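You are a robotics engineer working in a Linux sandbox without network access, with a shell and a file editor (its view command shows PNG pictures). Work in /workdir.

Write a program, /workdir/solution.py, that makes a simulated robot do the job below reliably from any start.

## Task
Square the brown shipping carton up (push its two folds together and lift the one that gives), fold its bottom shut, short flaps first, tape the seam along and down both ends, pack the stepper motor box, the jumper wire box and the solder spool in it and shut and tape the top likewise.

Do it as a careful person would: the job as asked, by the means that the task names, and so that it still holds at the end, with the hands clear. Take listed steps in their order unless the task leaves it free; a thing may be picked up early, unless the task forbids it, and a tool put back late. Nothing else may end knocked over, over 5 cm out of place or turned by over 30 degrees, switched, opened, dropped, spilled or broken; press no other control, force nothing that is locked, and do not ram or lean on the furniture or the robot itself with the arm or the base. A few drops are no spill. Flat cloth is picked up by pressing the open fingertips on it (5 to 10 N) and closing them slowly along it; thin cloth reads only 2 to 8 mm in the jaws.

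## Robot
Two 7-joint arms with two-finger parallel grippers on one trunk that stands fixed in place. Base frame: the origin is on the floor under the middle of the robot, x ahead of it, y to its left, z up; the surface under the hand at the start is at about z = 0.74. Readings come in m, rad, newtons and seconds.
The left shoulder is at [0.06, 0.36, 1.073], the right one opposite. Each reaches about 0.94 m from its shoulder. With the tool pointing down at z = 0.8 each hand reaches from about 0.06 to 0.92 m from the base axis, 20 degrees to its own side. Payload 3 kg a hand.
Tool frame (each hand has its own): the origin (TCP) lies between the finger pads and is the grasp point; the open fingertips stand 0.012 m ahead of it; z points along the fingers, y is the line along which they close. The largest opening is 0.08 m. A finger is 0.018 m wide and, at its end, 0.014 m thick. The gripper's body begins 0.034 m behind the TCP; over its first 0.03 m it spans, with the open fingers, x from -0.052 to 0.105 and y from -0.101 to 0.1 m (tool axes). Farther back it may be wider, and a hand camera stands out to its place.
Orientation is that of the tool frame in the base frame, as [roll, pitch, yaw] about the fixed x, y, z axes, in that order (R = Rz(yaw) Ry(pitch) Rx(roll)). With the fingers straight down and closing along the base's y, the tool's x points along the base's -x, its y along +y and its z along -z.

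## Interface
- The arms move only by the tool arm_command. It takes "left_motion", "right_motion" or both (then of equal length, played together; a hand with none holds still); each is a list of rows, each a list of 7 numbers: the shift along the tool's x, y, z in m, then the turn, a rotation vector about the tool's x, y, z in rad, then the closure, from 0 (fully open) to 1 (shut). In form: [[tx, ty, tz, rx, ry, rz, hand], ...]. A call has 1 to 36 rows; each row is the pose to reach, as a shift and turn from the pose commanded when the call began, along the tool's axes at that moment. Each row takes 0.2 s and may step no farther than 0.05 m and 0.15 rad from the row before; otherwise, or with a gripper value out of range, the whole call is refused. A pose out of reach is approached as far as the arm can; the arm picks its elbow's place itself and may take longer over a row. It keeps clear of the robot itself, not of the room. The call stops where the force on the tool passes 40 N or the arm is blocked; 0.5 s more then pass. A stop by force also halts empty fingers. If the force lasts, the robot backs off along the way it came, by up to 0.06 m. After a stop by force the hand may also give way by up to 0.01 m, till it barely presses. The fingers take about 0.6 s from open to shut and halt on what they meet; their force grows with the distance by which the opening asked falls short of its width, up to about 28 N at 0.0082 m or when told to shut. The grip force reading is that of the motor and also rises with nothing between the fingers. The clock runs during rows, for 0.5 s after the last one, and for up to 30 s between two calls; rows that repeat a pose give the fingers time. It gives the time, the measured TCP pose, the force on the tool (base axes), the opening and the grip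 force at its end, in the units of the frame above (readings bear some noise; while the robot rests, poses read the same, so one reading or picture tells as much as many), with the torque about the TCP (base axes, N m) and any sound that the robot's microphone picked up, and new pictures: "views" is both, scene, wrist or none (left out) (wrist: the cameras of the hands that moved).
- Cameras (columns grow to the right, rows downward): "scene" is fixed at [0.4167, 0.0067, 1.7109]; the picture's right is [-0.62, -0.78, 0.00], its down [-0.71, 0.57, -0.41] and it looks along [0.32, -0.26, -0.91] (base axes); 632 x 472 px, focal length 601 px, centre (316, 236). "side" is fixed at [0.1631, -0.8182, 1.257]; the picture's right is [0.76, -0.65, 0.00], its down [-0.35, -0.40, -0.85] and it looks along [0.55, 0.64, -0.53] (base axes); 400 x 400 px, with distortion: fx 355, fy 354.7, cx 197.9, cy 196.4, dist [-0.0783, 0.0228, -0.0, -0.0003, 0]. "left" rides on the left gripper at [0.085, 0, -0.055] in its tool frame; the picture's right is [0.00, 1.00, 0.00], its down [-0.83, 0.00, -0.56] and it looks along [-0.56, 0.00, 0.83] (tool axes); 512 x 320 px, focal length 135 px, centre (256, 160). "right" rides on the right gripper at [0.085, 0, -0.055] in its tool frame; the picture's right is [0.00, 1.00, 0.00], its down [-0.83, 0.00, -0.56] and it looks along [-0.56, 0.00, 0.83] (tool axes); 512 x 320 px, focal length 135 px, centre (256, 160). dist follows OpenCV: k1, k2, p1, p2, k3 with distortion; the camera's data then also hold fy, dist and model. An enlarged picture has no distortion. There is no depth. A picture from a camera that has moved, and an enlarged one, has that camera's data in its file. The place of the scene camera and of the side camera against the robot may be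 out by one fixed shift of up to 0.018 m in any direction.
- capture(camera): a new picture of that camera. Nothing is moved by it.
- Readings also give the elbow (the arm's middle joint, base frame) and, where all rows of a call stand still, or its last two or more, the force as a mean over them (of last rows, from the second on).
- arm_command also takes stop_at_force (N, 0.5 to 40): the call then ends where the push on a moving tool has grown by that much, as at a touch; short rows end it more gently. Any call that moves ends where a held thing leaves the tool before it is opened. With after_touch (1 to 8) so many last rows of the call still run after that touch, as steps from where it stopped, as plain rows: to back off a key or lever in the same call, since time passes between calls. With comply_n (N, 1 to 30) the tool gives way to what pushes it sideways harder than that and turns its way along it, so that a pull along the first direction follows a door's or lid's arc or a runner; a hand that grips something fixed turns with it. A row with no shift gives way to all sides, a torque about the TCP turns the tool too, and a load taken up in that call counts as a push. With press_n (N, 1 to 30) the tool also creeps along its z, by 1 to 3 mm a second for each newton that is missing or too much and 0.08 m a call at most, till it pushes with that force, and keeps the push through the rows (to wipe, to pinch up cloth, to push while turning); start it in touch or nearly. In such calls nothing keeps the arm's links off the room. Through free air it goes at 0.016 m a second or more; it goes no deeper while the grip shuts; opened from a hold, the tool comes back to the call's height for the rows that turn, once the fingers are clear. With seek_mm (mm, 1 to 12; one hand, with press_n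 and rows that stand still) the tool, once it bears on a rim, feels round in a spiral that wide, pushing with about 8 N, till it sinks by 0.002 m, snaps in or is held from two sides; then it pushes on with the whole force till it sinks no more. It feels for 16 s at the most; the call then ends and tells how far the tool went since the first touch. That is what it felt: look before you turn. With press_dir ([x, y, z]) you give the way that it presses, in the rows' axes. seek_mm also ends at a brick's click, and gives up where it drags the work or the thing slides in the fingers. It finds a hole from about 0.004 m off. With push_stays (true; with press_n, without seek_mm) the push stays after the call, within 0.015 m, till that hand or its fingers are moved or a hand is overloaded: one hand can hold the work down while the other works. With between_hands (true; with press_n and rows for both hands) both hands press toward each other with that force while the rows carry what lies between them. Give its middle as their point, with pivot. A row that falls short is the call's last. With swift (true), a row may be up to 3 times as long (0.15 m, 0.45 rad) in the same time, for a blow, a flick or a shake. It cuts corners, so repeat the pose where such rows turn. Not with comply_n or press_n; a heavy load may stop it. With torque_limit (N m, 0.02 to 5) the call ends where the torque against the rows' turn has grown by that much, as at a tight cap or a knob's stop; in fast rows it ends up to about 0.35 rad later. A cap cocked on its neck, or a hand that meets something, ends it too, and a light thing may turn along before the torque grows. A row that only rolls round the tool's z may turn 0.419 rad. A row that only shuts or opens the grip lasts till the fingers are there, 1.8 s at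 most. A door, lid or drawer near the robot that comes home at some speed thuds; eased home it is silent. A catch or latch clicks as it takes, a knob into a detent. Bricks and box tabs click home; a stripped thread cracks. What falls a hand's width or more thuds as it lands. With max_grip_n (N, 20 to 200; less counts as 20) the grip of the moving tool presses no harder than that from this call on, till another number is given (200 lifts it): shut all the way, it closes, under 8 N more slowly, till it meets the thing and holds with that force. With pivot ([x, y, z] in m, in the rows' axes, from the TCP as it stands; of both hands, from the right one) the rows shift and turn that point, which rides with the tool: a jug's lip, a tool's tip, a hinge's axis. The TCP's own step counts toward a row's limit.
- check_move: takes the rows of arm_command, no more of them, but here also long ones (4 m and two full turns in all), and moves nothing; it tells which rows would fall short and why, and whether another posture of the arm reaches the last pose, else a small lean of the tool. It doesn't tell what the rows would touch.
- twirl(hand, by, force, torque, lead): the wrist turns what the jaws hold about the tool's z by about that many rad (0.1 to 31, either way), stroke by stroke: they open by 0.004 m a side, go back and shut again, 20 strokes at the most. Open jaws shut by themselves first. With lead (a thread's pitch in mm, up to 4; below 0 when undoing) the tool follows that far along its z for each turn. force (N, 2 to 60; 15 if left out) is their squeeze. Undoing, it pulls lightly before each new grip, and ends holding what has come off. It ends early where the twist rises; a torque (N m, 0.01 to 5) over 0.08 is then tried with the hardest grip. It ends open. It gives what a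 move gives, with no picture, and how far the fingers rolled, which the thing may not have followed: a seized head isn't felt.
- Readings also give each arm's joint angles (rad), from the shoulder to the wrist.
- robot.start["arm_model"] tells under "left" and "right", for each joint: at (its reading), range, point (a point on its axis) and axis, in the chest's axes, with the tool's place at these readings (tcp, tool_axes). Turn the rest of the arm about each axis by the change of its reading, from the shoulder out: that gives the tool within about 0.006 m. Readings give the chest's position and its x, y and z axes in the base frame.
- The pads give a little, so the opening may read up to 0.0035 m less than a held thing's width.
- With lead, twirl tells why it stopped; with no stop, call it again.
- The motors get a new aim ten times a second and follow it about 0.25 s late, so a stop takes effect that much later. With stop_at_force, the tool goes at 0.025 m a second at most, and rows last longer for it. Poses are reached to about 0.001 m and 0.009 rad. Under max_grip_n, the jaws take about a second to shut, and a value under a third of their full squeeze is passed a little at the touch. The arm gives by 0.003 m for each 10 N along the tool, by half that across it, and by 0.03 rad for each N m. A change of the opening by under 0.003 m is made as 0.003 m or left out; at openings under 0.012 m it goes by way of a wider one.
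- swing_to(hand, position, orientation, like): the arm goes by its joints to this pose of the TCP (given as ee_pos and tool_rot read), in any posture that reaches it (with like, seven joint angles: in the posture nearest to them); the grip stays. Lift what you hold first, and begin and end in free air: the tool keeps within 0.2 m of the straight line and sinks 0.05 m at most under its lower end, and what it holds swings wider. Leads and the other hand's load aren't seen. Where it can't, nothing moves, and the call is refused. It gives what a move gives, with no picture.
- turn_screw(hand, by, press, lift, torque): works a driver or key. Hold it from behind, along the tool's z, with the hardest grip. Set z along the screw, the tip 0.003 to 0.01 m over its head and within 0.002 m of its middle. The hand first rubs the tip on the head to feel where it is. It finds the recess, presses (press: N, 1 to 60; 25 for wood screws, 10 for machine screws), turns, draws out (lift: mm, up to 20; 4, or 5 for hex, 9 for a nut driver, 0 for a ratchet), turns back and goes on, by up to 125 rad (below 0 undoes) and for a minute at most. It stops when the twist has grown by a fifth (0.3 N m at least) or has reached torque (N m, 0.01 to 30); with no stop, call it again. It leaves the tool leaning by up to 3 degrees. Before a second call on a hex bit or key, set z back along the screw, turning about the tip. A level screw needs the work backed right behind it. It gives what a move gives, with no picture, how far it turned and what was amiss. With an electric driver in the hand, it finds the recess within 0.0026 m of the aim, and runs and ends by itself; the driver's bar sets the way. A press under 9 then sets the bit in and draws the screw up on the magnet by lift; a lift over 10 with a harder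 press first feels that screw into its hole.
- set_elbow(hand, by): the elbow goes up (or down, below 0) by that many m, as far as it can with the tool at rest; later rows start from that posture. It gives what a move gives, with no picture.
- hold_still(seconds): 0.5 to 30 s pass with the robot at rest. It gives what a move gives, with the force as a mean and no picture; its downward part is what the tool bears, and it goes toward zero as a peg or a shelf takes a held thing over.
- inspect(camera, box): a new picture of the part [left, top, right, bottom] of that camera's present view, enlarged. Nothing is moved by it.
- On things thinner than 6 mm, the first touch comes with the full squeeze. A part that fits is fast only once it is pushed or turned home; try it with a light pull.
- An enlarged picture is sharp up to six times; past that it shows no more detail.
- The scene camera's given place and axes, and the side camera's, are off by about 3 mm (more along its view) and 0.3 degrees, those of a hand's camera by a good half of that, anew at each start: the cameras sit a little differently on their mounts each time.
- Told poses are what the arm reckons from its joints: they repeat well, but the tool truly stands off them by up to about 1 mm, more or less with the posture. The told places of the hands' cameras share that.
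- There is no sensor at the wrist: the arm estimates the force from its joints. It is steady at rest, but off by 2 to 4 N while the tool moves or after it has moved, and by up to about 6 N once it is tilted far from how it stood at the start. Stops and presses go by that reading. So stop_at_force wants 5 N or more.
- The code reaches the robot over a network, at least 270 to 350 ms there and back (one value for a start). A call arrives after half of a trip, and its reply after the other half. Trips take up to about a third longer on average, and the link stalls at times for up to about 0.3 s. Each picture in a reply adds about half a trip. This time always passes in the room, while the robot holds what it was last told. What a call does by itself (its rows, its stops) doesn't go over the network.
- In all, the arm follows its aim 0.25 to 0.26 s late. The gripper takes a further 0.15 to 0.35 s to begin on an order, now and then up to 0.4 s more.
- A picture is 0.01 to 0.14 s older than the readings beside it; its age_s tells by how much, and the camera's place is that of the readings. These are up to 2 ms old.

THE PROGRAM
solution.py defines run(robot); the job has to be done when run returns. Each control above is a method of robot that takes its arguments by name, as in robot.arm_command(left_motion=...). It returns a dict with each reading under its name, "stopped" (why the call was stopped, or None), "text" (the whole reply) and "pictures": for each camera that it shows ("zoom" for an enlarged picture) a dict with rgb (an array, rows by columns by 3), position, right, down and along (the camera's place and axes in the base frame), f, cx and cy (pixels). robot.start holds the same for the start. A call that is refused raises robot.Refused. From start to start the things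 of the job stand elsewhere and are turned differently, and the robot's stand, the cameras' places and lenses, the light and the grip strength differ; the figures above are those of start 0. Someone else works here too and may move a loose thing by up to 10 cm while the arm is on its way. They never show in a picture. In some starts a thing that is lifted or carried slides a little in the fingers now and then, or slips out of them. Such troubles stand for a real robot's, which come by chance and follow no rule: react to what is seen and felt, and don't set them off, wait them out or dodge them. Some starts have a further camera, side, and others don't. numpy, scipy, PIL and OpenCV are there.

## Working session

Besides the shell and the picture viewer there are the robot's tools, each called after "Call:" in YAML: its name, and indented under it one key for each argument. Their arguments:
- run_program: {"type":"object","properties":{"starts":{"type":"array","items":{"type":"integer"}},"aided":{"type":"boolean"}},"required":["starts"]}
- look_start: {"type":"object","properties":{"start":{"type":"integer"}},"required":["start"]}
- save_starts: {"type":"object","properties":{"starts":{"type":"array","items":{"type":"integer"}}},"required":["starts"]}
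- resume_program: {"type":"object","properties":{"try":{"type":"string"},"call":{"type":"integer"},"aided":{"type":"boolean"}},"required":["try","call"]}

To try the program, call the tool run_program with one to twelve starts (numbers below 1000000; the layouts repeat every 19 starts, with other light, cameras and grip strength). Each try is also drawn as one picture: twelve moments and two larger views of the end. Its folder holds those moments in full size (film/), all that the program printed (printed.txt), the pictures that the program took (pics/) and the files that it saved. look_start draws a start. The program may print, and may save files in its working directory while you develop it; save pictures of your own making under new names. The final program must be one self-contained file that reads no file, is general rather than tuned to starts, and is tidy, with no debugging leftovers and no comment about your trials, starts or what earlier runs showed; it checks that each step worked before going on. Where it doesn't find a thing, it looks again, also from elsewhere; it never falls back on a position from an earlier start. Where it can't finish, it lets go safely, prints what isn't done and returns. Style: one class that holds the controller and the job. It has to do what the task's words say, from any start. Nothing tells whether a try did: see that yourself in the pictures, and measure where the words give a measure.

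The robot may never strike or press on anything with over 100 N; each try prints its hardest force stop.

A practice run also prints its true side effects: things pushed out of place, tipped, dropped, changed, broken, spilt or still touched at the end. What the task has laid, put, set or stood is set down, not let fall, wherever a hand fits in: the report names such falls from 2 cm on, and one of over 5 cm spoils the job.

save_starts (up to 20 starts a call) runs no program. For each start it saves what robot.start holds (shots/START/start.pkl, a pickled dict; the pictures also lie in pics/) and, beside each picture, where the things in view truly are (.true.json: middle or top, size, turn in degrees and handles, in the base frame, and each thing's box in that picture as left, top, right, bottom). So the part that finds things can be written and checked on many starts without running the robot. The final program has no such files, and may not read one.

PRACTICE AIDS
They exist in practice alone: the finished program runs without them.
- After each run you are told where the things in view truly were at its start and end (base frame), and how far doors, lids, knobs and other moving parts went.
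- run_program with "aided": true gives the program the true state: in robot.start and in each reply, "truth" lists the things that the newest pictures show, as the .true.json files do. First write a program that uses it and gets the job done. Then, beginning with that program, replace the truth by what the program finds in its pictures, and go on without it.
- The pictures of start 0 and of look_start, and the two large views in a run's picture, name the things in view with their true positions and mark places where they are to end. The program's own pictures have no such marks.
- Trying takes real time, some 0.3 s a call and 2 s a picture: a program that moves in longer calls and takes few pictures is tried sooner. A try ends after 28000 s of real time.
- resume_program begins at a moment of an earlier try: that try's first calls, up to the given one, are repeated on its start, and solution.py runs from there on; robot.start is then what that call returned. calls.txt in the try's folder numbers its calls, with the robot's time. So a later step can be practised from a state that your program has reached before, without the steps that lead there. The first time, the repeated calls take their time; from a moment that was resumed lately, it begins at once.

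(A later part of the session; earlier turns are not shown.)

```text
truly, parts that move: brown shipping carton back wall turns from 90 (shut) to 0 (open) degrees: 178 at the start, 178 to 178 on the way, 178 at the end; brown shipping carton back bottom flap turns from 90 (shut) to 0 (open) degrees: 0 at the start, 0 to 0 on the way, 0 at the end; brown shipping carton left wall turns from 90 (shut) to 0 (open) degrees: 2 at the start, 2 to 2 on the way, 2 at the end; brown shipping carton back top flap turns from 90 (shut) to 0 (open) degrees: 0 at the start, 0 to 0 on the way, 0 at the end; brown shipping carton front bottom flap turns from 90 (shut) to 0 (open) degrees: 0 at the start, 0 to 0 on the way, 0 at the end; brown shipping carton right bottom flap turns from 90 (shut) to 0 (open) degrees: -0 at the start, -0 to -0 on the way, -0 at the end; brown shipping carton left bottom flap turns from 90 (shut) to 0 (open) degrees: 0 at the start, 0 to 0 on the way, 0 at the end; brown shipping carton front top flap turns from 90 (shut) to 0 (open) degrees: 0 at the start, 0 to 0 on the way, 0 at the end
Starting over, since a move was cut short (stopped in row 5 (left hand): the held thing left the tool; the commanded pose is now the measured one).
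Stopped, since the solder spool is not to be seen. Not done: square the carton up; turn it bottom up; line it up; fold the bottom's short flaps; fold the bottom's long flaps; tape the bottom; turn it upright; open the top's long flaps; pack the jumper wire box; pack the solder spool; pack the stepper motor box; fold the top's short flaps; fold the top's long flaps; tape the top

start 1026: the program ran to its end; ended at 887 s after 517 calls; force stops 0; side effects: none; picture: runs/122_start1026/film.png
truly, at the start (base frame, m): stepper motor box middle [0.596, -0.104, 0.764], turned 104.0 degrees; brown shipping carton inside top [0.626, -0.296, 0.818], turned -155.0 degrees; jumper wire box middle [0.719, 0.111, 0.755], turned -30.0 degrees; solder spool middle [0.747, -0.013, 0.755], turned 143.0 degrees; brown shipping carton back wall middle [0.508, -0.399, 0.751], turned to 178.0 degrees (shut 90.0, open 0.0); brown shipping carton back top flap middle [0.545, -0.48, 0.751], turned to 0.0 degrees (shut 90.0, open 0.0); brown shipping carton back bottom flap middle [0.471, -0.318, 0.751], turned to 0.0 degrees (shut 90.0, open 0.0); brown shipping carton right bottom flap middle [0.441, -0.337, 0.744], turned to -0.0 degrees (shut 90.0, open 0.0); brown shipping carton front top flap middle [0.681, -0.417, 0.742], turned to 0.0 degrees (shut 90.0, open 0.0); brown shipping carton left top flap middle [0.712, -0.399, 0.748], turned to 0.0 degrees (shut 90.0, open 0.0); brown shipping carton left wall middle [0.676, -0.322, 0.748], turned to 2.0 degrees (shut 90.0, open 0.0); brown shipping carton front bottom flap middle [0.607, -0.256, 0.742], turned to 0.0 degrees (shut 90.0, open 0.0); brown shipping carton left bottom flap middle [0.641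, -0.245, 0.748], turned to 0.0 degrees (shut 90.0, open 0.0); red tape gun middle [0.672, -0.656, 0.769], turned 34.0 degrees; purple resistor block middle [0.662, 0.368, 0.765], turned -90.0 degrees
truly, at the end (base frame, m): brown shipping carton middle [0.548, 0.03, 0.792], turned 23.0 degrees; stepper motor box middle [0.593, -0.064, 0.797], turned 25.0 degrees; brown shipping carton inside top [0.578, -0.04, 0.748], turned 23.0 degrees; jumper wire box middle [0.579, -0.031, 0.758], turned 24.0 degrees; solder spool middle [0.568, -0.008, 0.788], turned -112.0 degrees; brown shipping carton left top flap middle [0.513, -0.067, 0.837], turned to 93.6 degrees (shut 90.0, open 0.0); brown shipping carton front top flap middle [0.563, -0.005, 0.843], turned to 90.4 degrees (shut 90.0, open 0.0); brown shipping carton back top flap middle [0.599, -0.073, 0.843], turned to 90.4 degrees (shut 90.0, open 0.0); brown shipping carton left wall middle [0.478, -0.083, 0.792], turned to 87.4 degrees (shut 90.0, open 0.0); purple resistor block middle [0.662, 0.368, 0.765], turned -90.0 degrees; brown shipping carton back wall middle [0.614, -0.108, 0.792], turned to 92.6 degrees (shut 90.0, open 0.0); brown shipping carton right top flap middle [0.65, -0.012, 0.836], turned to 95.4 degrees (shut 90.0, open 0.0); transistor block middle [0.662, 0.42, 0.766], turned -90.0 degrees; brown shipping carton left bottom flap middle [0.513, -0.067, 0.748], turned to 93.2 degrees (shut 90.0, open 0.0); blue resistor block middle [0.732, 0.368, 0.765], turned -90.0 degrees; brown shipping carton front bottom flap middle [0.563, -0.005, 0.742], turned to 90.0 degrees (shut 90.0, open 0.0)
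truly, parts that move: brown shipping carton back wall turns from 90 (shut) to 0 (open) degrees: 178 at the start, 48.2 to 178 on the way, 92.6 at the end; brown shipping carton back top flap turns from 90 (shut) to 0 (open) degrees: 0 at the start, -109.7 to 90.4 on the way, 90.4 at the end; brown shipping carton back bottom flap turns from 90 (shut) to 0 (open) degrees: 0 at the start, 0 to 90.5 on the way, 90 at the end; brown shipping carton right bottom flap turns from 90 (shut) to 0 (open) degrees: -0 at the start, -0 to 155.4 on the way, 89.7 at the end; brown shipping carton front top flap turns from 90 (shut) to 0 (open) degrees: 0 at the start, -110.4 to 90.4 on the way, 90.4 at the end; brown shipping carton left top flap turns from 90 (shut) to 0 (open) degrees: 0 at the start, 0 to 157.5 on the way, 93.6 at the end; brown shipping carton left wall turns from 90 (shut) to 0 (open) degrees: 2 at the start, 2 to 131.8 on the way, 87.4 at the end; brown shipping carton front bottom flap turns from 90 (shut) to 0 (open) degrees: 0 at the start, 0 to 90.5 on the way, 90 at the end
Starting over, since a move was cut short (stopped in row 35 (right hand): the held thing left the tool; the commanded pose is now the measured one).
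Starting over, since a move was cut short (stopped in row 5 (right hand): the held thing left the tool; the commanded pose is now the measured one).
Starting over, since a move was cut short (stopped in row 36 (right hand): the held thing left the tool; the commanded pose is now the measured one).

start 1027: the program ran to its end; ended at 829 s after 486 calls; force stops 0; side effects: none; picture: runs/122_start1027/film.png
truly, at the start (base frame, m): stepper motor box middle [0.751, -0.094, 0.764], turned 139.0 degrees; brown shipping carton inside top [0.529, -0.103, 0.818], turned 160.0 degrees; jumper wire box middle [0.696, 0.023, 0.755], turned 73.0 degrees; solder spool middle [0.505, 0.133, 0.755], turned -120.0 degrees; brown shipping carton left top flap middle [0.518, -0.237, 0.748], turned to 0.0 degrees (shut 90.0, open 0.0); brown shipping carton front top flap middle [0.484, -0.229, 0.742], turned to 0.0 degrees (shut 90.0, open 0.0); purple resistor block middle [0.612, 0.468, 0.765], turned -90.0 degrees; brown shipping carton left wall middle [0.547, -0.157, 0.748], turned to 2.0 degrees (shut 90.0, open 0.0); blue resistor block middle [0.682, 0.468, 0.765], turned -90.0 degrees; brown shipping carton front bottom flap middle [0.543, -0.062, 0.742], turned to 0.0 degrees (shut 90.0, open 0.0); brown shipping carton back bottom flap middle [0.402, -0.011, 0.751], turned to 0.0 degrees (shut 90.0, open 0.0); transistor block middle [0.612, 0.52, 0.766], turned -90.0 degrees; brown shipping carton left bottom flap middle [0.575, -0.077, 0.748], turned to 0.0 degrees (shut 90.0, open 0.0); brown shipping carton back top flap middle [0.343, -0.179, 0.751], turned to 0.0 degrees (shut 90.0, open 0.0); capacitor block middle [0.682, 0.52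, 0.766], turned -90.0 degrees; brown shipping carton right bottom flap middle [0.368, -0.003, 0.744], turned to -0.0 degrees (shut 90.0, open 0.0)
truly, at the end (base frame, m): brown shipping carton middle [0.548, 0.03, 0.792], turned 23.0 degrees; stepper motor box middle [0.593, -0.065, 0.797], turned -157.0 degrees; brown shipping carton inside top [0.577, -0.04, 0.748], turned 23.0 degrees; jumper wire box middle [0.579, -0.032, 0.758], turned -157.0 degrees; solder spool middle [0.567, -0.008, 0.788], turned -112.0 degrees; brown shipping carton left top flap middle [0.512, -0.066, 0.837], turned to 93.7 degrees (shut 90.0, open 0.0); brown shipping carton front top flap middle [0.562, -0.005, 0.843], turned to 90.4 degrees (shut 90.0, open 0.0); brown shipping carton back top flap middle [0.598, -0.074, 0.843], turned to 90.4 degrees (shut 90.0, open 0.0); brown shipping carton left wall middle [0.477, -0.082, 0.792], turned to 87.4 degrees (shut 90.0, open 0.0); brown shipping carton back wall middle [0.613, -0.109, 0.792], turned to 92.6 degrees (shut 90.0, open 0.0); brown shipping carton right top flap middle [0.649, -0.012, 0.835], turned to 96.1 degrees (shut 90.0, open 0.0); purple resistor block middle [0.612, 0.468, 0.765], turned -90.0 degrees; brown shipping carton left bottom flap middle [0.512, -0.066, 0.745], turned to 89.7 degrees (shut 90.0, open 0.0); brown shipping carton front bottom flap middle [0.562, -0.005, 0.742], turned to 90.0 degrees (shut 90.0, open 0.0); transistor block middle [0.612, 0.52, 0.766], turned -90.0 degrees; brown shipping carton right wall middle [0.684, 0.004, 0.792], turned to 87.4 degrees (shut 90.0, open 0.0)
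truly, parts that move: brown shipping carton left top flap turns from 90 (shut) to 0 (open) degrees: 0 at the start, 0 to 157.4 on the way, 93.7 at the end; brown shipping carton front top flap turns from 90 (shut) to 0 (open) degrees: 0 at the start, -110.2 to 90.4 on the way, 90.4 at the end; brown shipping carton left wall turns from 90 (shut) to 0 (open) degrees: 2 at the start, 2 to 131.7 on the way, 87.4 at the end; brown shipping carton front bottom flap turns from 90 (shut) to 0 (open) degrees: 0 at the start, 0 to 90.4 on the way, 90 at the end; brown shipping carton back bottom flap turns from 90 (shut) to 0 (open) degrees: 0 at the start, 0 to 90.4 on the way, 90 at the end; brown shipping carton left bottom flap turns from 90 (shut) to 0 (open) degrees: 0 at the start, 0 to 154.8 on the way, 89.7 at the end; brown shipping carton back top flap turns from 90 (shut) to 0 (open) degrees: 0 at the start, -110 to 90.5 on the way, 90.4 at the end; brown shipping carton right bottom flap turns from 90 (shut) to 0 (open) degrees: -0 at the start, -0.1 to 162 on the way, 93.3 at the end

start 1028: the program ran to its end; ended at 862 s after 486 calls; force stops 0; side effects: none; picture: runs/122_start1028/film.png
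truly, at the start (base frame, m): brown shipping carton middle [0.562, -0.084, 0.742], turned -93.0 degrees; stepper motor box middle [0.848, -0.01, 0.764], turned 120.0 degrees; brown shipping carton inside top [0.518, -0.081, 0.818], turned -93.0 degrees; jumper wire box middle [0.636, 0.107, 0.755], turned 81.0 degrees; solder spool middle [0.813, 0.095, 0.755], turned 72.0 degrees; brown shipping carton back wall middle [0.553, -0.233, 0.751], turned to 178.0 degrees (shut 90.0, open 0.0); brown shipping carton back top flap middle [0.642, -0.238, 0.751], turned to 0.0 degrees (shut 90.0, open 0.0); brown shipping carton back bottom flap middle [0.465, -0.228, 0.751], turned to 0.0 degrees (shut 90.0, open 0.0); brown shipping carton front top flap middle [0.651, -0.089, 0.742], turned to 0.0 degrees (shut 90.0, open 0.0); brown shipping carton left bottom flap middle [0.479, -0.044, 0.748], turned to 0.0 degrees (shut 90.0, open 0.0); brown shipping carton left wall middle [0.564, -0.049, 0.748], turned to 2.0 degrees (shut 90.0, open 0.0); brown shipping carton left top flap middle [0.649, -0.053, 0.748], turned to 0.0 degrees (shut 90.0, open 0.0); brown shipping carton front bottom flap middle [0.473, -0.079, 0.742], turned to 0.0 degrees (shut 90.0, open 0.0); red tape gun middle [0.693, -0.579, 0.769], turned 2.0 degrees; purple resistor block middle [0.712, 0.418, 0.765], turned -90.0 degrees; transistor block middle [0.712, 0.47, 0.766], turned -90.0 degrees
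truly, at the end (base frame, m): brown shipping carton middle [0.548, 0.033, 0.792], turned 23.0 degrees; stepper motor box middle [0.592, -0.06, 0.797], turned -157.0 degrees; brown shipping carton inside top [0.578, -0.037, 0.748], turned 23.0 degrees; jumper wire box middle [0.58, -0.029, 0.758], turned 23.0 degrees; solder spool middle [0.568, -0.005, 0.788], turned -171.0 degrees; brown shipping carton front top flap middle [0.562, -0.002, 0.843], turned to 90.4 degrees (shut 90.0, open 0.0); brown shipping carton left top flap middle [0.512, -0.064, 0.837], turned to 93.3 degrees (shut 90.0, open 0.0); brown shipping carton back top flap middle [0.599, -0.07, 0.843], turned to 90.4 degrees (shut 90.0, open 0.0); brown shipping carton left wall middle [0.478, -0.08, 0.792], turned to 87.4 degrees (shut 90.0, open 0.0); brown shipping carton back wall middle [0.614, -0.105, 0.792], turned to 92.6 degrees (shut 90.0, open 0.0); brown shipping carton right top flap middle [0.649, -0.008, 0.835], turned to 96.1 degrees (shut 90.0, open 0.0); brown shipping carton left bottom flap middle [0.512, -0.063, 0.745], turned to 89.7 degrees (shut 90.0, open 0.0); brown shipping carton front bottom flap middle [0.562, -0.002, 0.742], turned to 90.0 degrees (shut 90.0, open 0.0); purple resistor block middle [0.712, 0.418, 0.765], turned -90.0 degrees; brown shipping carton right wall middle [0.684, 0.008, 0.792], turned to 87.4 degrees (shut 90.0, open 0.0)
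truly, parts that move: brown shipping carton back wall turns from 90 (shut) to 0 (open) degrees: 178 at the start, 48.4 to 178 on the way, 92.6 at the end; brown shipping carton back top flap turns from 90 (shut) to 0 (open) degrees: 0 at the start, -110 to 90.5 on the way, 90.4 at the end; brown shipping carton back bottom flap turns from 90 (shut) to 0 (open) degrees: 0 at the start, 0 to 90.5 on the way, 90 at the end; brown shipping carton front top flap turns from 90 (shut) to 0 (open) degrees: 0 at the start, -110.1 to 90.4 on the way, 90.4 at the end; brown shipping carton left bottom flap turns from 90 (shut) to 0 (open) degrees: 0 at the start, 0 to 153.9 on the way, 89.7 at the end; brown shipping carton left wall turns from 90 (shut) to 0 (open) degrees: 2 at the start, 2 to 131.5 on the way, 87.4 at the end; brown shipping carton left top flap turns from 90 (shut) to 0 (open) degrees: 0 at the start, 0 to 156.6 on the way, 93.3 at the end; brown shipping carton front bottom flap turns from 90 (shut) to 0 (open) degrees: 0 at the start, 0 to 90.4 on the way, 90 at the end

start 1029: the program ran to its end; ended at 833 s after 484 calls; force stops 0; side effects: none; picture: runs/122_start1029/film.png
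truly, at the start (base frame, m): brown shipping carton middle [0.566, -0.166, 0.742], turned -85.0 degrees; stepper motor box middle [0.548, 0.082, 0.764], turned -117.0 degrees; brown shipping carton inside top [0.521, -0.17, 0.818], turned -85.0 degrees; jumper wire box middle [0.809, 0.116, 0.755], turned 179.0 degrees; solder spool middle [0.716, -0.063, 0.755], turned 126.0 degrees; brown shipping carton back bottom flap middle [0.489, -0.323, 0.751], turned to 0.0 degrees (shut 90.0, open 0.0); brown shipping carton right bottom flap middle [0.496, -0.358, 0.744], turned to -0.0 degrees (shut 90.0, open 0.0); brown shipping carton back wall middle [0.578, -0.316, 0.751], turned to 178.0 degrees (shut 90.0, open 0.0); brown shipping carton front bottom flap middle [0.477, -0.174, 0.742], turned to 0.0 degrees (shut 90.0, open 0.0); brown shipping carton right wall middle [0.581, -0.351, 0.744], turned to 2.0 degrees (shut 90.0, open 0.0); brown shipping carton left bottom flap middle [0.478, -0.138, 0.748], turned to 0.0 degrees (shut 90.0, open 0.0); brown shipping carton left wall middle [0.563, -0.131, 0.748], turned to 2.0 degrees (shut 90.0, open 0.0); brown shipping carton back top flap middle [0.666, -0.309, 0.751], turned to 0.0 degrees (shut 90.0, open 0.0); purple resistor block middle [0.612, 0.368, 0.765], turned -90.0 degrees; brown shipping carton right top flap middle [0.665, -0.344, 0.744], turned to -0.0 degrees (shut 90.0, open 0.0); blue resistor block middle [0.682, 0.368, 0.765], turned -90.0 degrees
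truly, at the end (base frame, m): brown shipping carton middle [0.546, 0.036, 0.792], turned 23.0 degrees; stepper motor box middle [0.589, -0.056, 0.797], turned -157.0 degrees; brown shipping carton inside top [0.576, -0.035, 0.748], turned 23.0 degrees; jumper wire box middle [0.575, -0.022, 0.758], turned -157.0 degrees; solder spool middle [0.566, 0.0, 0.788], turned -155.0 degrees; brown shipping carton front top flap middle [0.561, 0.0, 0.843], turned to 90.4 degrees (shut 90.0, open 0.0); brown shipping carton left top flap middle [0.51, -0.061, 0.837], turned to 93.1 degrees (shut 90.0, open 0.0); purple resistor block middle [0.612, 0.368, 0.765], turned -90.0 degrees; brown shipping carton back top flap middle [0.597, -0.068, 0.843], turned to 90.4 degrees (shut 90.0, open 0.0); brown shipping carton left wall middle [0.476, -0.077, 0.792], turned to 87.5 degrees (shut 90.0, open 0.0); transistor block middle [0.612, 0.42, 0.766], turned -90.0 degrees; brown shipping carton back wall middle [0.611, -0.103, 0.792], turned to 92.5 degrees (shut 90.0, open 0.0); brown shipping carton right top flap middle [0.647, -0.007, 0.835], turned to 95.5 degrees (shut 90.0, open 0.0); blue resistor block middle [0.682, 0.368, 0.765], turned -90.0 degrees; block holder middle [0.647, 0.42, 0.748], turned -90.0 degrees; capacitor block middle [0.682, 0.42, 0.766], turned -90.0 degrees
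truly, parts that move: brown shipping carton back bottom flap turns from 90 (shut) to 0 (open) degrees: 0 at the start, 0 to 90.4 on the way, 90 at the end; brown shipping carton right bottom flap turns from 90 (shut) to 0 (open) degrees: -0 at the start, -0 to 159 on the way, 91.6 at the end; brown shipping carton back wall turns from 90 (shut) to 0 (open) degrees: 178 at the start, 48.9 to 178 on the way, 92.5 at the end; brown shipping carton front bottom flap turns from 90 (shut) to 0 (open) degrees: 0 at the start, 0 to 90.4 on the way, 90 at the end; brown shipping carton right wall turns from 90 (shut) to 0 (open) degrees: 2 at the start, 2 to 131.1 on the way, 87.5 at the end; brown shipping carton left bottom flap turns from 90 (shut) to 0 (open) degrees: 0 at the start, 0 to 154.2 on the way, 89.7 at the end; brown shipping carton left wall turns from 90 (shut) to 0 (open) degrees: 2 at the start, 2 to 131.1 on the way, 87.5 at the end; brown shipping carton back top flap turns from 90 (shut) to 0 (open) degrees: 0 at the start, -109.4 to 90.5 on the way, 90.4 at the end

start 1030: the program ran to its end; ended at 823 s after 482 calls; force stops 0; side effects: none; picture: runs/122_start1030/film.png
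truly, at the start (base frame, m): stepper motor box middle [0.614, -0.012, 0.764], turned 23.0 degrees; brown shipping carton inside top [0.509, -0.232, 0.818], turned -142.0 degrees; jumper wire box middle [0.736, -0.026, 0.755], turned 52.0 degrees; solder spool middle [0.616, 0.077, 0.755], turned -127.0 degrees; brown shipping carton back wall middle [0.419, -0.36, 0.751], turned to 178.0 degrees (shut 90.0, open 0.0); brown shipping carton back top flap middle [0.474, -0.43, 0.751], turned to 0.0 degrees (shut 90.0, open 0.0); brown shipping carton back bottom flap middle [0.364, -0.29, 0.751], turned to 0.0 degrees (shut 90.0, open 0.0); brown shipping carton right bottom flap middle [0.339, -0.315, 0.744], turned to -0.0 degrees (shut 90.0, open 0.0); brown shipping carton front top flap middle [0.592, -0.337, 0.742], turned to 0.0 degrees (shut 90.0, open 0.0); brown shipping carton left wall middle [0.564, -0.245, 0.748], turned to 2.0 degrees (shut 90.0, open 0.0); brown shipping carton left top flap middle [0.617, -0.312, 0.748], turned to 0.0 degrees (shut 90.0, open 0.0); brown shipping carton front bottom flap middle [0.482, -0.197, 0.742], turned to 0.0 degrees (shut 90.0, open 0.0); brown shipping carton left bottom flap middle [0.512, -0.179, 0.748], turned to 0.0 degrees (shut 90.0, open 0.0); transistor block middle [0.612, 0.47, 0.766], turned -90.0 degrees; purple resistor block middle [0.612, 0.418, 0.765], turned -90.0 degrees; block holder middle [0.647, 0.47, 0.748], turned -90.0 degrees
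truly, at the end (base frame, m): brown shipping carton middle [0.549, 0.032, 0.792], turned 22.0 degrees; stepper motor box middle [0.595, -0.062, 0.797], turned 22.0 degrees; brown shipping carton inside top [0.578, -0.039, 0.748], turned 22.0 degrees; jumper wire box middle [0.582, -0.031, 0.758], turned -158.0 degrees; solder spool middle [0.572, -0.006, 0.788], turned 110.0 degrees; brown shipping carton front top flap middle [0.564, -0.003, 0.843], turned to 90.4 degrees (shut 90.0, open 0.0); brown shipping carton left top flap middle [0.513, -0.064, 0.838], turned to 92.4 degrees (shut 90.0, open 0.0); brown shipping carton back top flap middle [0.599, -0.072, 0.843], turned to 90.4 degrees (shut 90.0, open 0.0); brown shipping carton left wall middle [0.478, -0.08, 0.792], turned to 87.4 degrees (shut 90.0, open 0.0); purple resistor block middle [0.612, 0.418, 0.765], turned -90.0 degrees; brown shipping carton back wall middle [0.614, -0.108, 0.792], turned to 92.6 degrees (shut 90.0, open 0.0); brown shipping carton right top flap middle [0.65, -0.011, 0.834], turned to 97.3 degrees (shut 90.0, open 0.0); transistor block middle [0.612, 0.47, 0.766], turned -90.0 degrees; blue resistor block middle [0.682, 0.418, 0.765], turned -90.0 degrees; brown shipping carton left bottom flap middle [0.513, -0.064, 0.747], turned to 92.2 degrees (shut 90.0, open 0.0); brown shipping carton front bottom flap middle [0.564, -0.003, 0.742], turned to 90.0 degrees (shut 90.0, open 0.0)
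truly, parts that move: brown shipping carton back wall turns from 90 (shut) to 0 (open) degrees: 178 at the start, 48.6 to 178 on the way, 92.6 at the end; brown shipping carton back top flap turns from 90 (shut) to 0 (open) degrees: 0 at the start, -109.8 to 90.5 on the way, 90.4 at the end; brown shipping carton back bottom flap turns from 90 (shut) to 0 (open) degrees: 0 at the start, -1.2 to 90.4 on the way, 90 at the end; brown shipping carton right bottom flap turns from 90 (shut) to 0 (open) degrees: -0 at the start, -0 to 154.7 on the way, 89.7 at the end; brown shipping carton front top flap turns from 90 (shut) to 0 (open) degrees: 0 at the start, -110.3 to 90.4 on the way, 90.4 at the end; brown shipping carton left wall turns from 90 (shut) to 0 (open) degrees: 2 at the start, 2 to 131.4 on the way, 87.4 at the end; brown shipping carton left top flap turns from 90 (shut) to 0 (open) degrees: 0 at the start, 0 to 155.2 on the way, 92.4 at the end; brown shipping carton front bottom flap turns from 90 (shut) to 0 (open) degrees: 0 at the start, -1.2 to 90.4 on the way, 90 at the end

start 1031: the program ran to its end; ended at 979 s after 566 calls; force stops 0; side effects: none; picture: runs/122_start1031/film.png
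truly, at the start (base frame, m): stepper motor box middle [0.75, 0.02, 0.764], turned 157.0 degrees; brown shipping carton inside top [0.559, -0.215, 0.818], turned -156.0 degrees; jumper wire box middle [0.768, -0.096, 0.755], turned -114.0 degrees; solder spool middle [0.522, -0.012, 0.755], turned 28.0 degrees; brown shipping carton back top flap middle [0.476, -0.397, 0.751], turned to 0.0 degrees (shut 90.0, open 0.0); brown shipping carton back wall middle [0.44, -0.316, 0.751], turned to 178.0 degrees (shut 90.0, open 0.0); brown shipping carton front top flap middle [0.613, -0.337, 0.742], turned to 0.0 degrees (shut 90.0, open 0.0); brown shipping carton left top flap middle [0.643, -0.319, 0.748], turned to 0.0 degrees (shut 90.0, open 0.0); brown shipping carton back bottom flap middle [0.404, -0.235, 0.751], turned to 0.0 degrees (shut 90.0, open 0.0); brown shipping carton left wall middle [0.609, -0.241, 0.748], turned to 2.0 degrees (shut 90.0, open 0.0); brown shipping carton right bottom flap middle [0.373, -0.253, 0.744], turned to -0.0 degrees (shut 90.0, open 0.0); brown shipping carton left bottom flap middle [0.574, -0.164, 0.748], turned to 0.0 degrees (shut 90.0, open 0.0); brown shipping carton front bottom flap middle [0.541, -0.174, 0.742], turned to 0.0 degrees (shut 90.0, open 0.0); purple resistor block middle [0.612, 0.368, 0.765], turned -90.0 degrees; red tape gun middle [0.661, -0.666, 0.769], turned 10.0 degrees; blue resistor block middle [0.682, 0.368, 0.765], turned -90.0 degrees
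truly, at the end (base frame, m): brown shipping carton middle [0.548, 0.032, 0.792], turned 21.0 degrees; stepper motor box middle [0.591, -0.065, 0.797], turned -68.0 degrees; brown shipping carton inside top [0.575, -0.04, 0.748], turned 21.0 degrees; jumper wire box middle [0.577, -0.032, 0.758], turned 21.0 degrees; solder spool middle [0.569, -0.008, 0.788], turned 26.0 degrees; brown shipping carton front top flap middle [0.562, -0.004, 0.843], turned to 90.4 degrees (shut 90.0, open 0.0); brown shipping carton left top flap middle [0.509, -0.064, 0.837], turned to 92.7 degrees (shut 90.0, open 0.0); purple resistor block middle [0.612, 0.368, 0.765], turned -90.0 degrees; brown shipping carton back top flap middle [0.595, -0.074, 0.843], turned to 90.4 degrees (shut 90.0, open 0.0); brown shipping carton left wall middle [0.474, -0.079, 0.792], turned to 87.4 degrees (shut 90.0, open 0.0); transistor block middle [0.612, 0.42, 0.766], turned -90.0 degrees; brown shipping carton back wall middle [0.609, -0.109, 0.792], turned to 92.6 degrees (shut 90.0, open 0.0); blue resistor block middle [0.682, 0.368, 0.765], turned -90.0 degrees; brown shipping carton right top flap middle [0.648, -0.013, 0.835], turned to 96.5 degrees (shut 90.0, open 0.0); block holder middle [0.647, 0.42, 0.748], turned -90.0 degrees; capacitor block middle [0.682, 0.42, 0.766], turned -90.0 degrees
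truly, parts that move: brown shipping carton back top flap turns from 90 (shut) to 0 (open) degrees: 0 at the start, -109.5 to 90.5 on the way, 90.4 at the end; brown shipping carton back wall turns from 90 (shut) to 0 (open) degrees: 178 at the start, 48.8 to 178 on the way, 92.6 at the end; brown shipping carton front top flap turns from 90 (shut) to 0 (open) degrees: 0 at the start, -109.7 to 90.4 on the way, 90.4 at the end; brown shipping carton left top flap turns from 90 (shut) to 0 (open) degrees: 0 at the start, 0 to 155.7 on the way, 92.7 at the end; brown shipping carton back bottom flap turns from 90 (shut) to 0 (open) degrees: 0 at the start, 0 to 90.3 on the way, 90 at the end; brown shipping carton left wall turns from 90 (shut) to 0 (open) degrees: 2 at the start, 2 to 131.2 on the way, 87.4 at the end; brown shipping carton right bottom flap turns from 90 (shut) to 0 (open) degrees: -0 at the start, -0.1 to 162.7 on the way, 93.7 at the end; brown shipping carton left bottom flap turns from 90 (shut) to 0 (open) degrees: 0 at the start, -0.1 to 154.4 on the way, 89.7 at the end
Starting over, since a move was cut short (stopped in row 2 (left hand): the held thing left the tool; the commanded pose is now the measured one).
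Starting over, since a move was cut short (stopped in row 8 (right hand): the held thing left the tool; the commanded pose is now the measured one).
```

```bash
cd /workdir; cmp solution.py tmp/clean_121.py && echo same; ls runs | grep '^122' ; ls runs/122_start1025; cat runs/122_start1025/printed.txt; tail -30 runs/122_start1025/calls.txt; ls runs/122_start1025/pics | tail -30
```

```text
same
122_start1020
122_start1021
122_start1022
122_start1023
122_start1024
122_start1025
122_start1026
122_start1027
122_start1028
122_start1029
122_start1030
122_start1031
calls.txt
film
film.png
pics
printed.txt
solution.py
Starting over, since a move was cut short (stopped in row 5 (left hand): the held thing left the tool; the commanded pose is now the measured one).
Stopped, since the solder spool is not to be seen. Not done: square the carton up; turn it bottom up; line it up; fold the bottom's short flaps; fold the bottom's long flaps; tape the bottom; turn it upright; open the top's long flaps; pack the jumper wire box; pack the solder spool; pack the stepper motor box; fold the top's short flaps; fold the top's long flaps; tape the top
68 99.3 s capture
69 100.2 s capture
70 101.8 s inspect
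71 102.5 s inspect
72 105.4 s arm_command
73 105.8 s capture
74 106.7 s capture
75 107.4 s inspect
76 108.1 s inspect
77 108.8 s inspect
78 109.5 s inspect
79 110.2 s inspect
80 110.8 s inspect
81 113.4 s arm_command
82 115.1 s swing_to
83 117.0 s arm_command
84 117.3 s capture
85 118.4 s capture
86 120.0 s inspect
87 120.7 s inspect
88 121.5 s inspect
89 122.1 s inspect
90 122.8 s inspect
91 123.4 s inspect
92 124.2 s inspect
93 124.8 s inspect
94 125.6 s inspect
95 128.3 s arm_command
96 129.6 s arm_command
97 131.2 s swing_to
089_zoom.json
089_zoom.png
090_zoom.json
090_zoom.png
091_zoom.json
091_zoom.png
092_zoom.json
092_zoom.png
097_scene.json
097_scene.png
098_left.json
098_left.png
099_zoom.json
099_zoom.png
100_zoom.json
100_zoom.png
101_zoom.json
101_zoom.png
102_zoom.json
102_zoom.png
103_zoom.json
103_zoom.png
104_zoom.json
104_zoom.png
105_zoom.json
105_zoom.png
107_zoom.json
107_zoom.png
108_zoom.json
108_zoom.png
```

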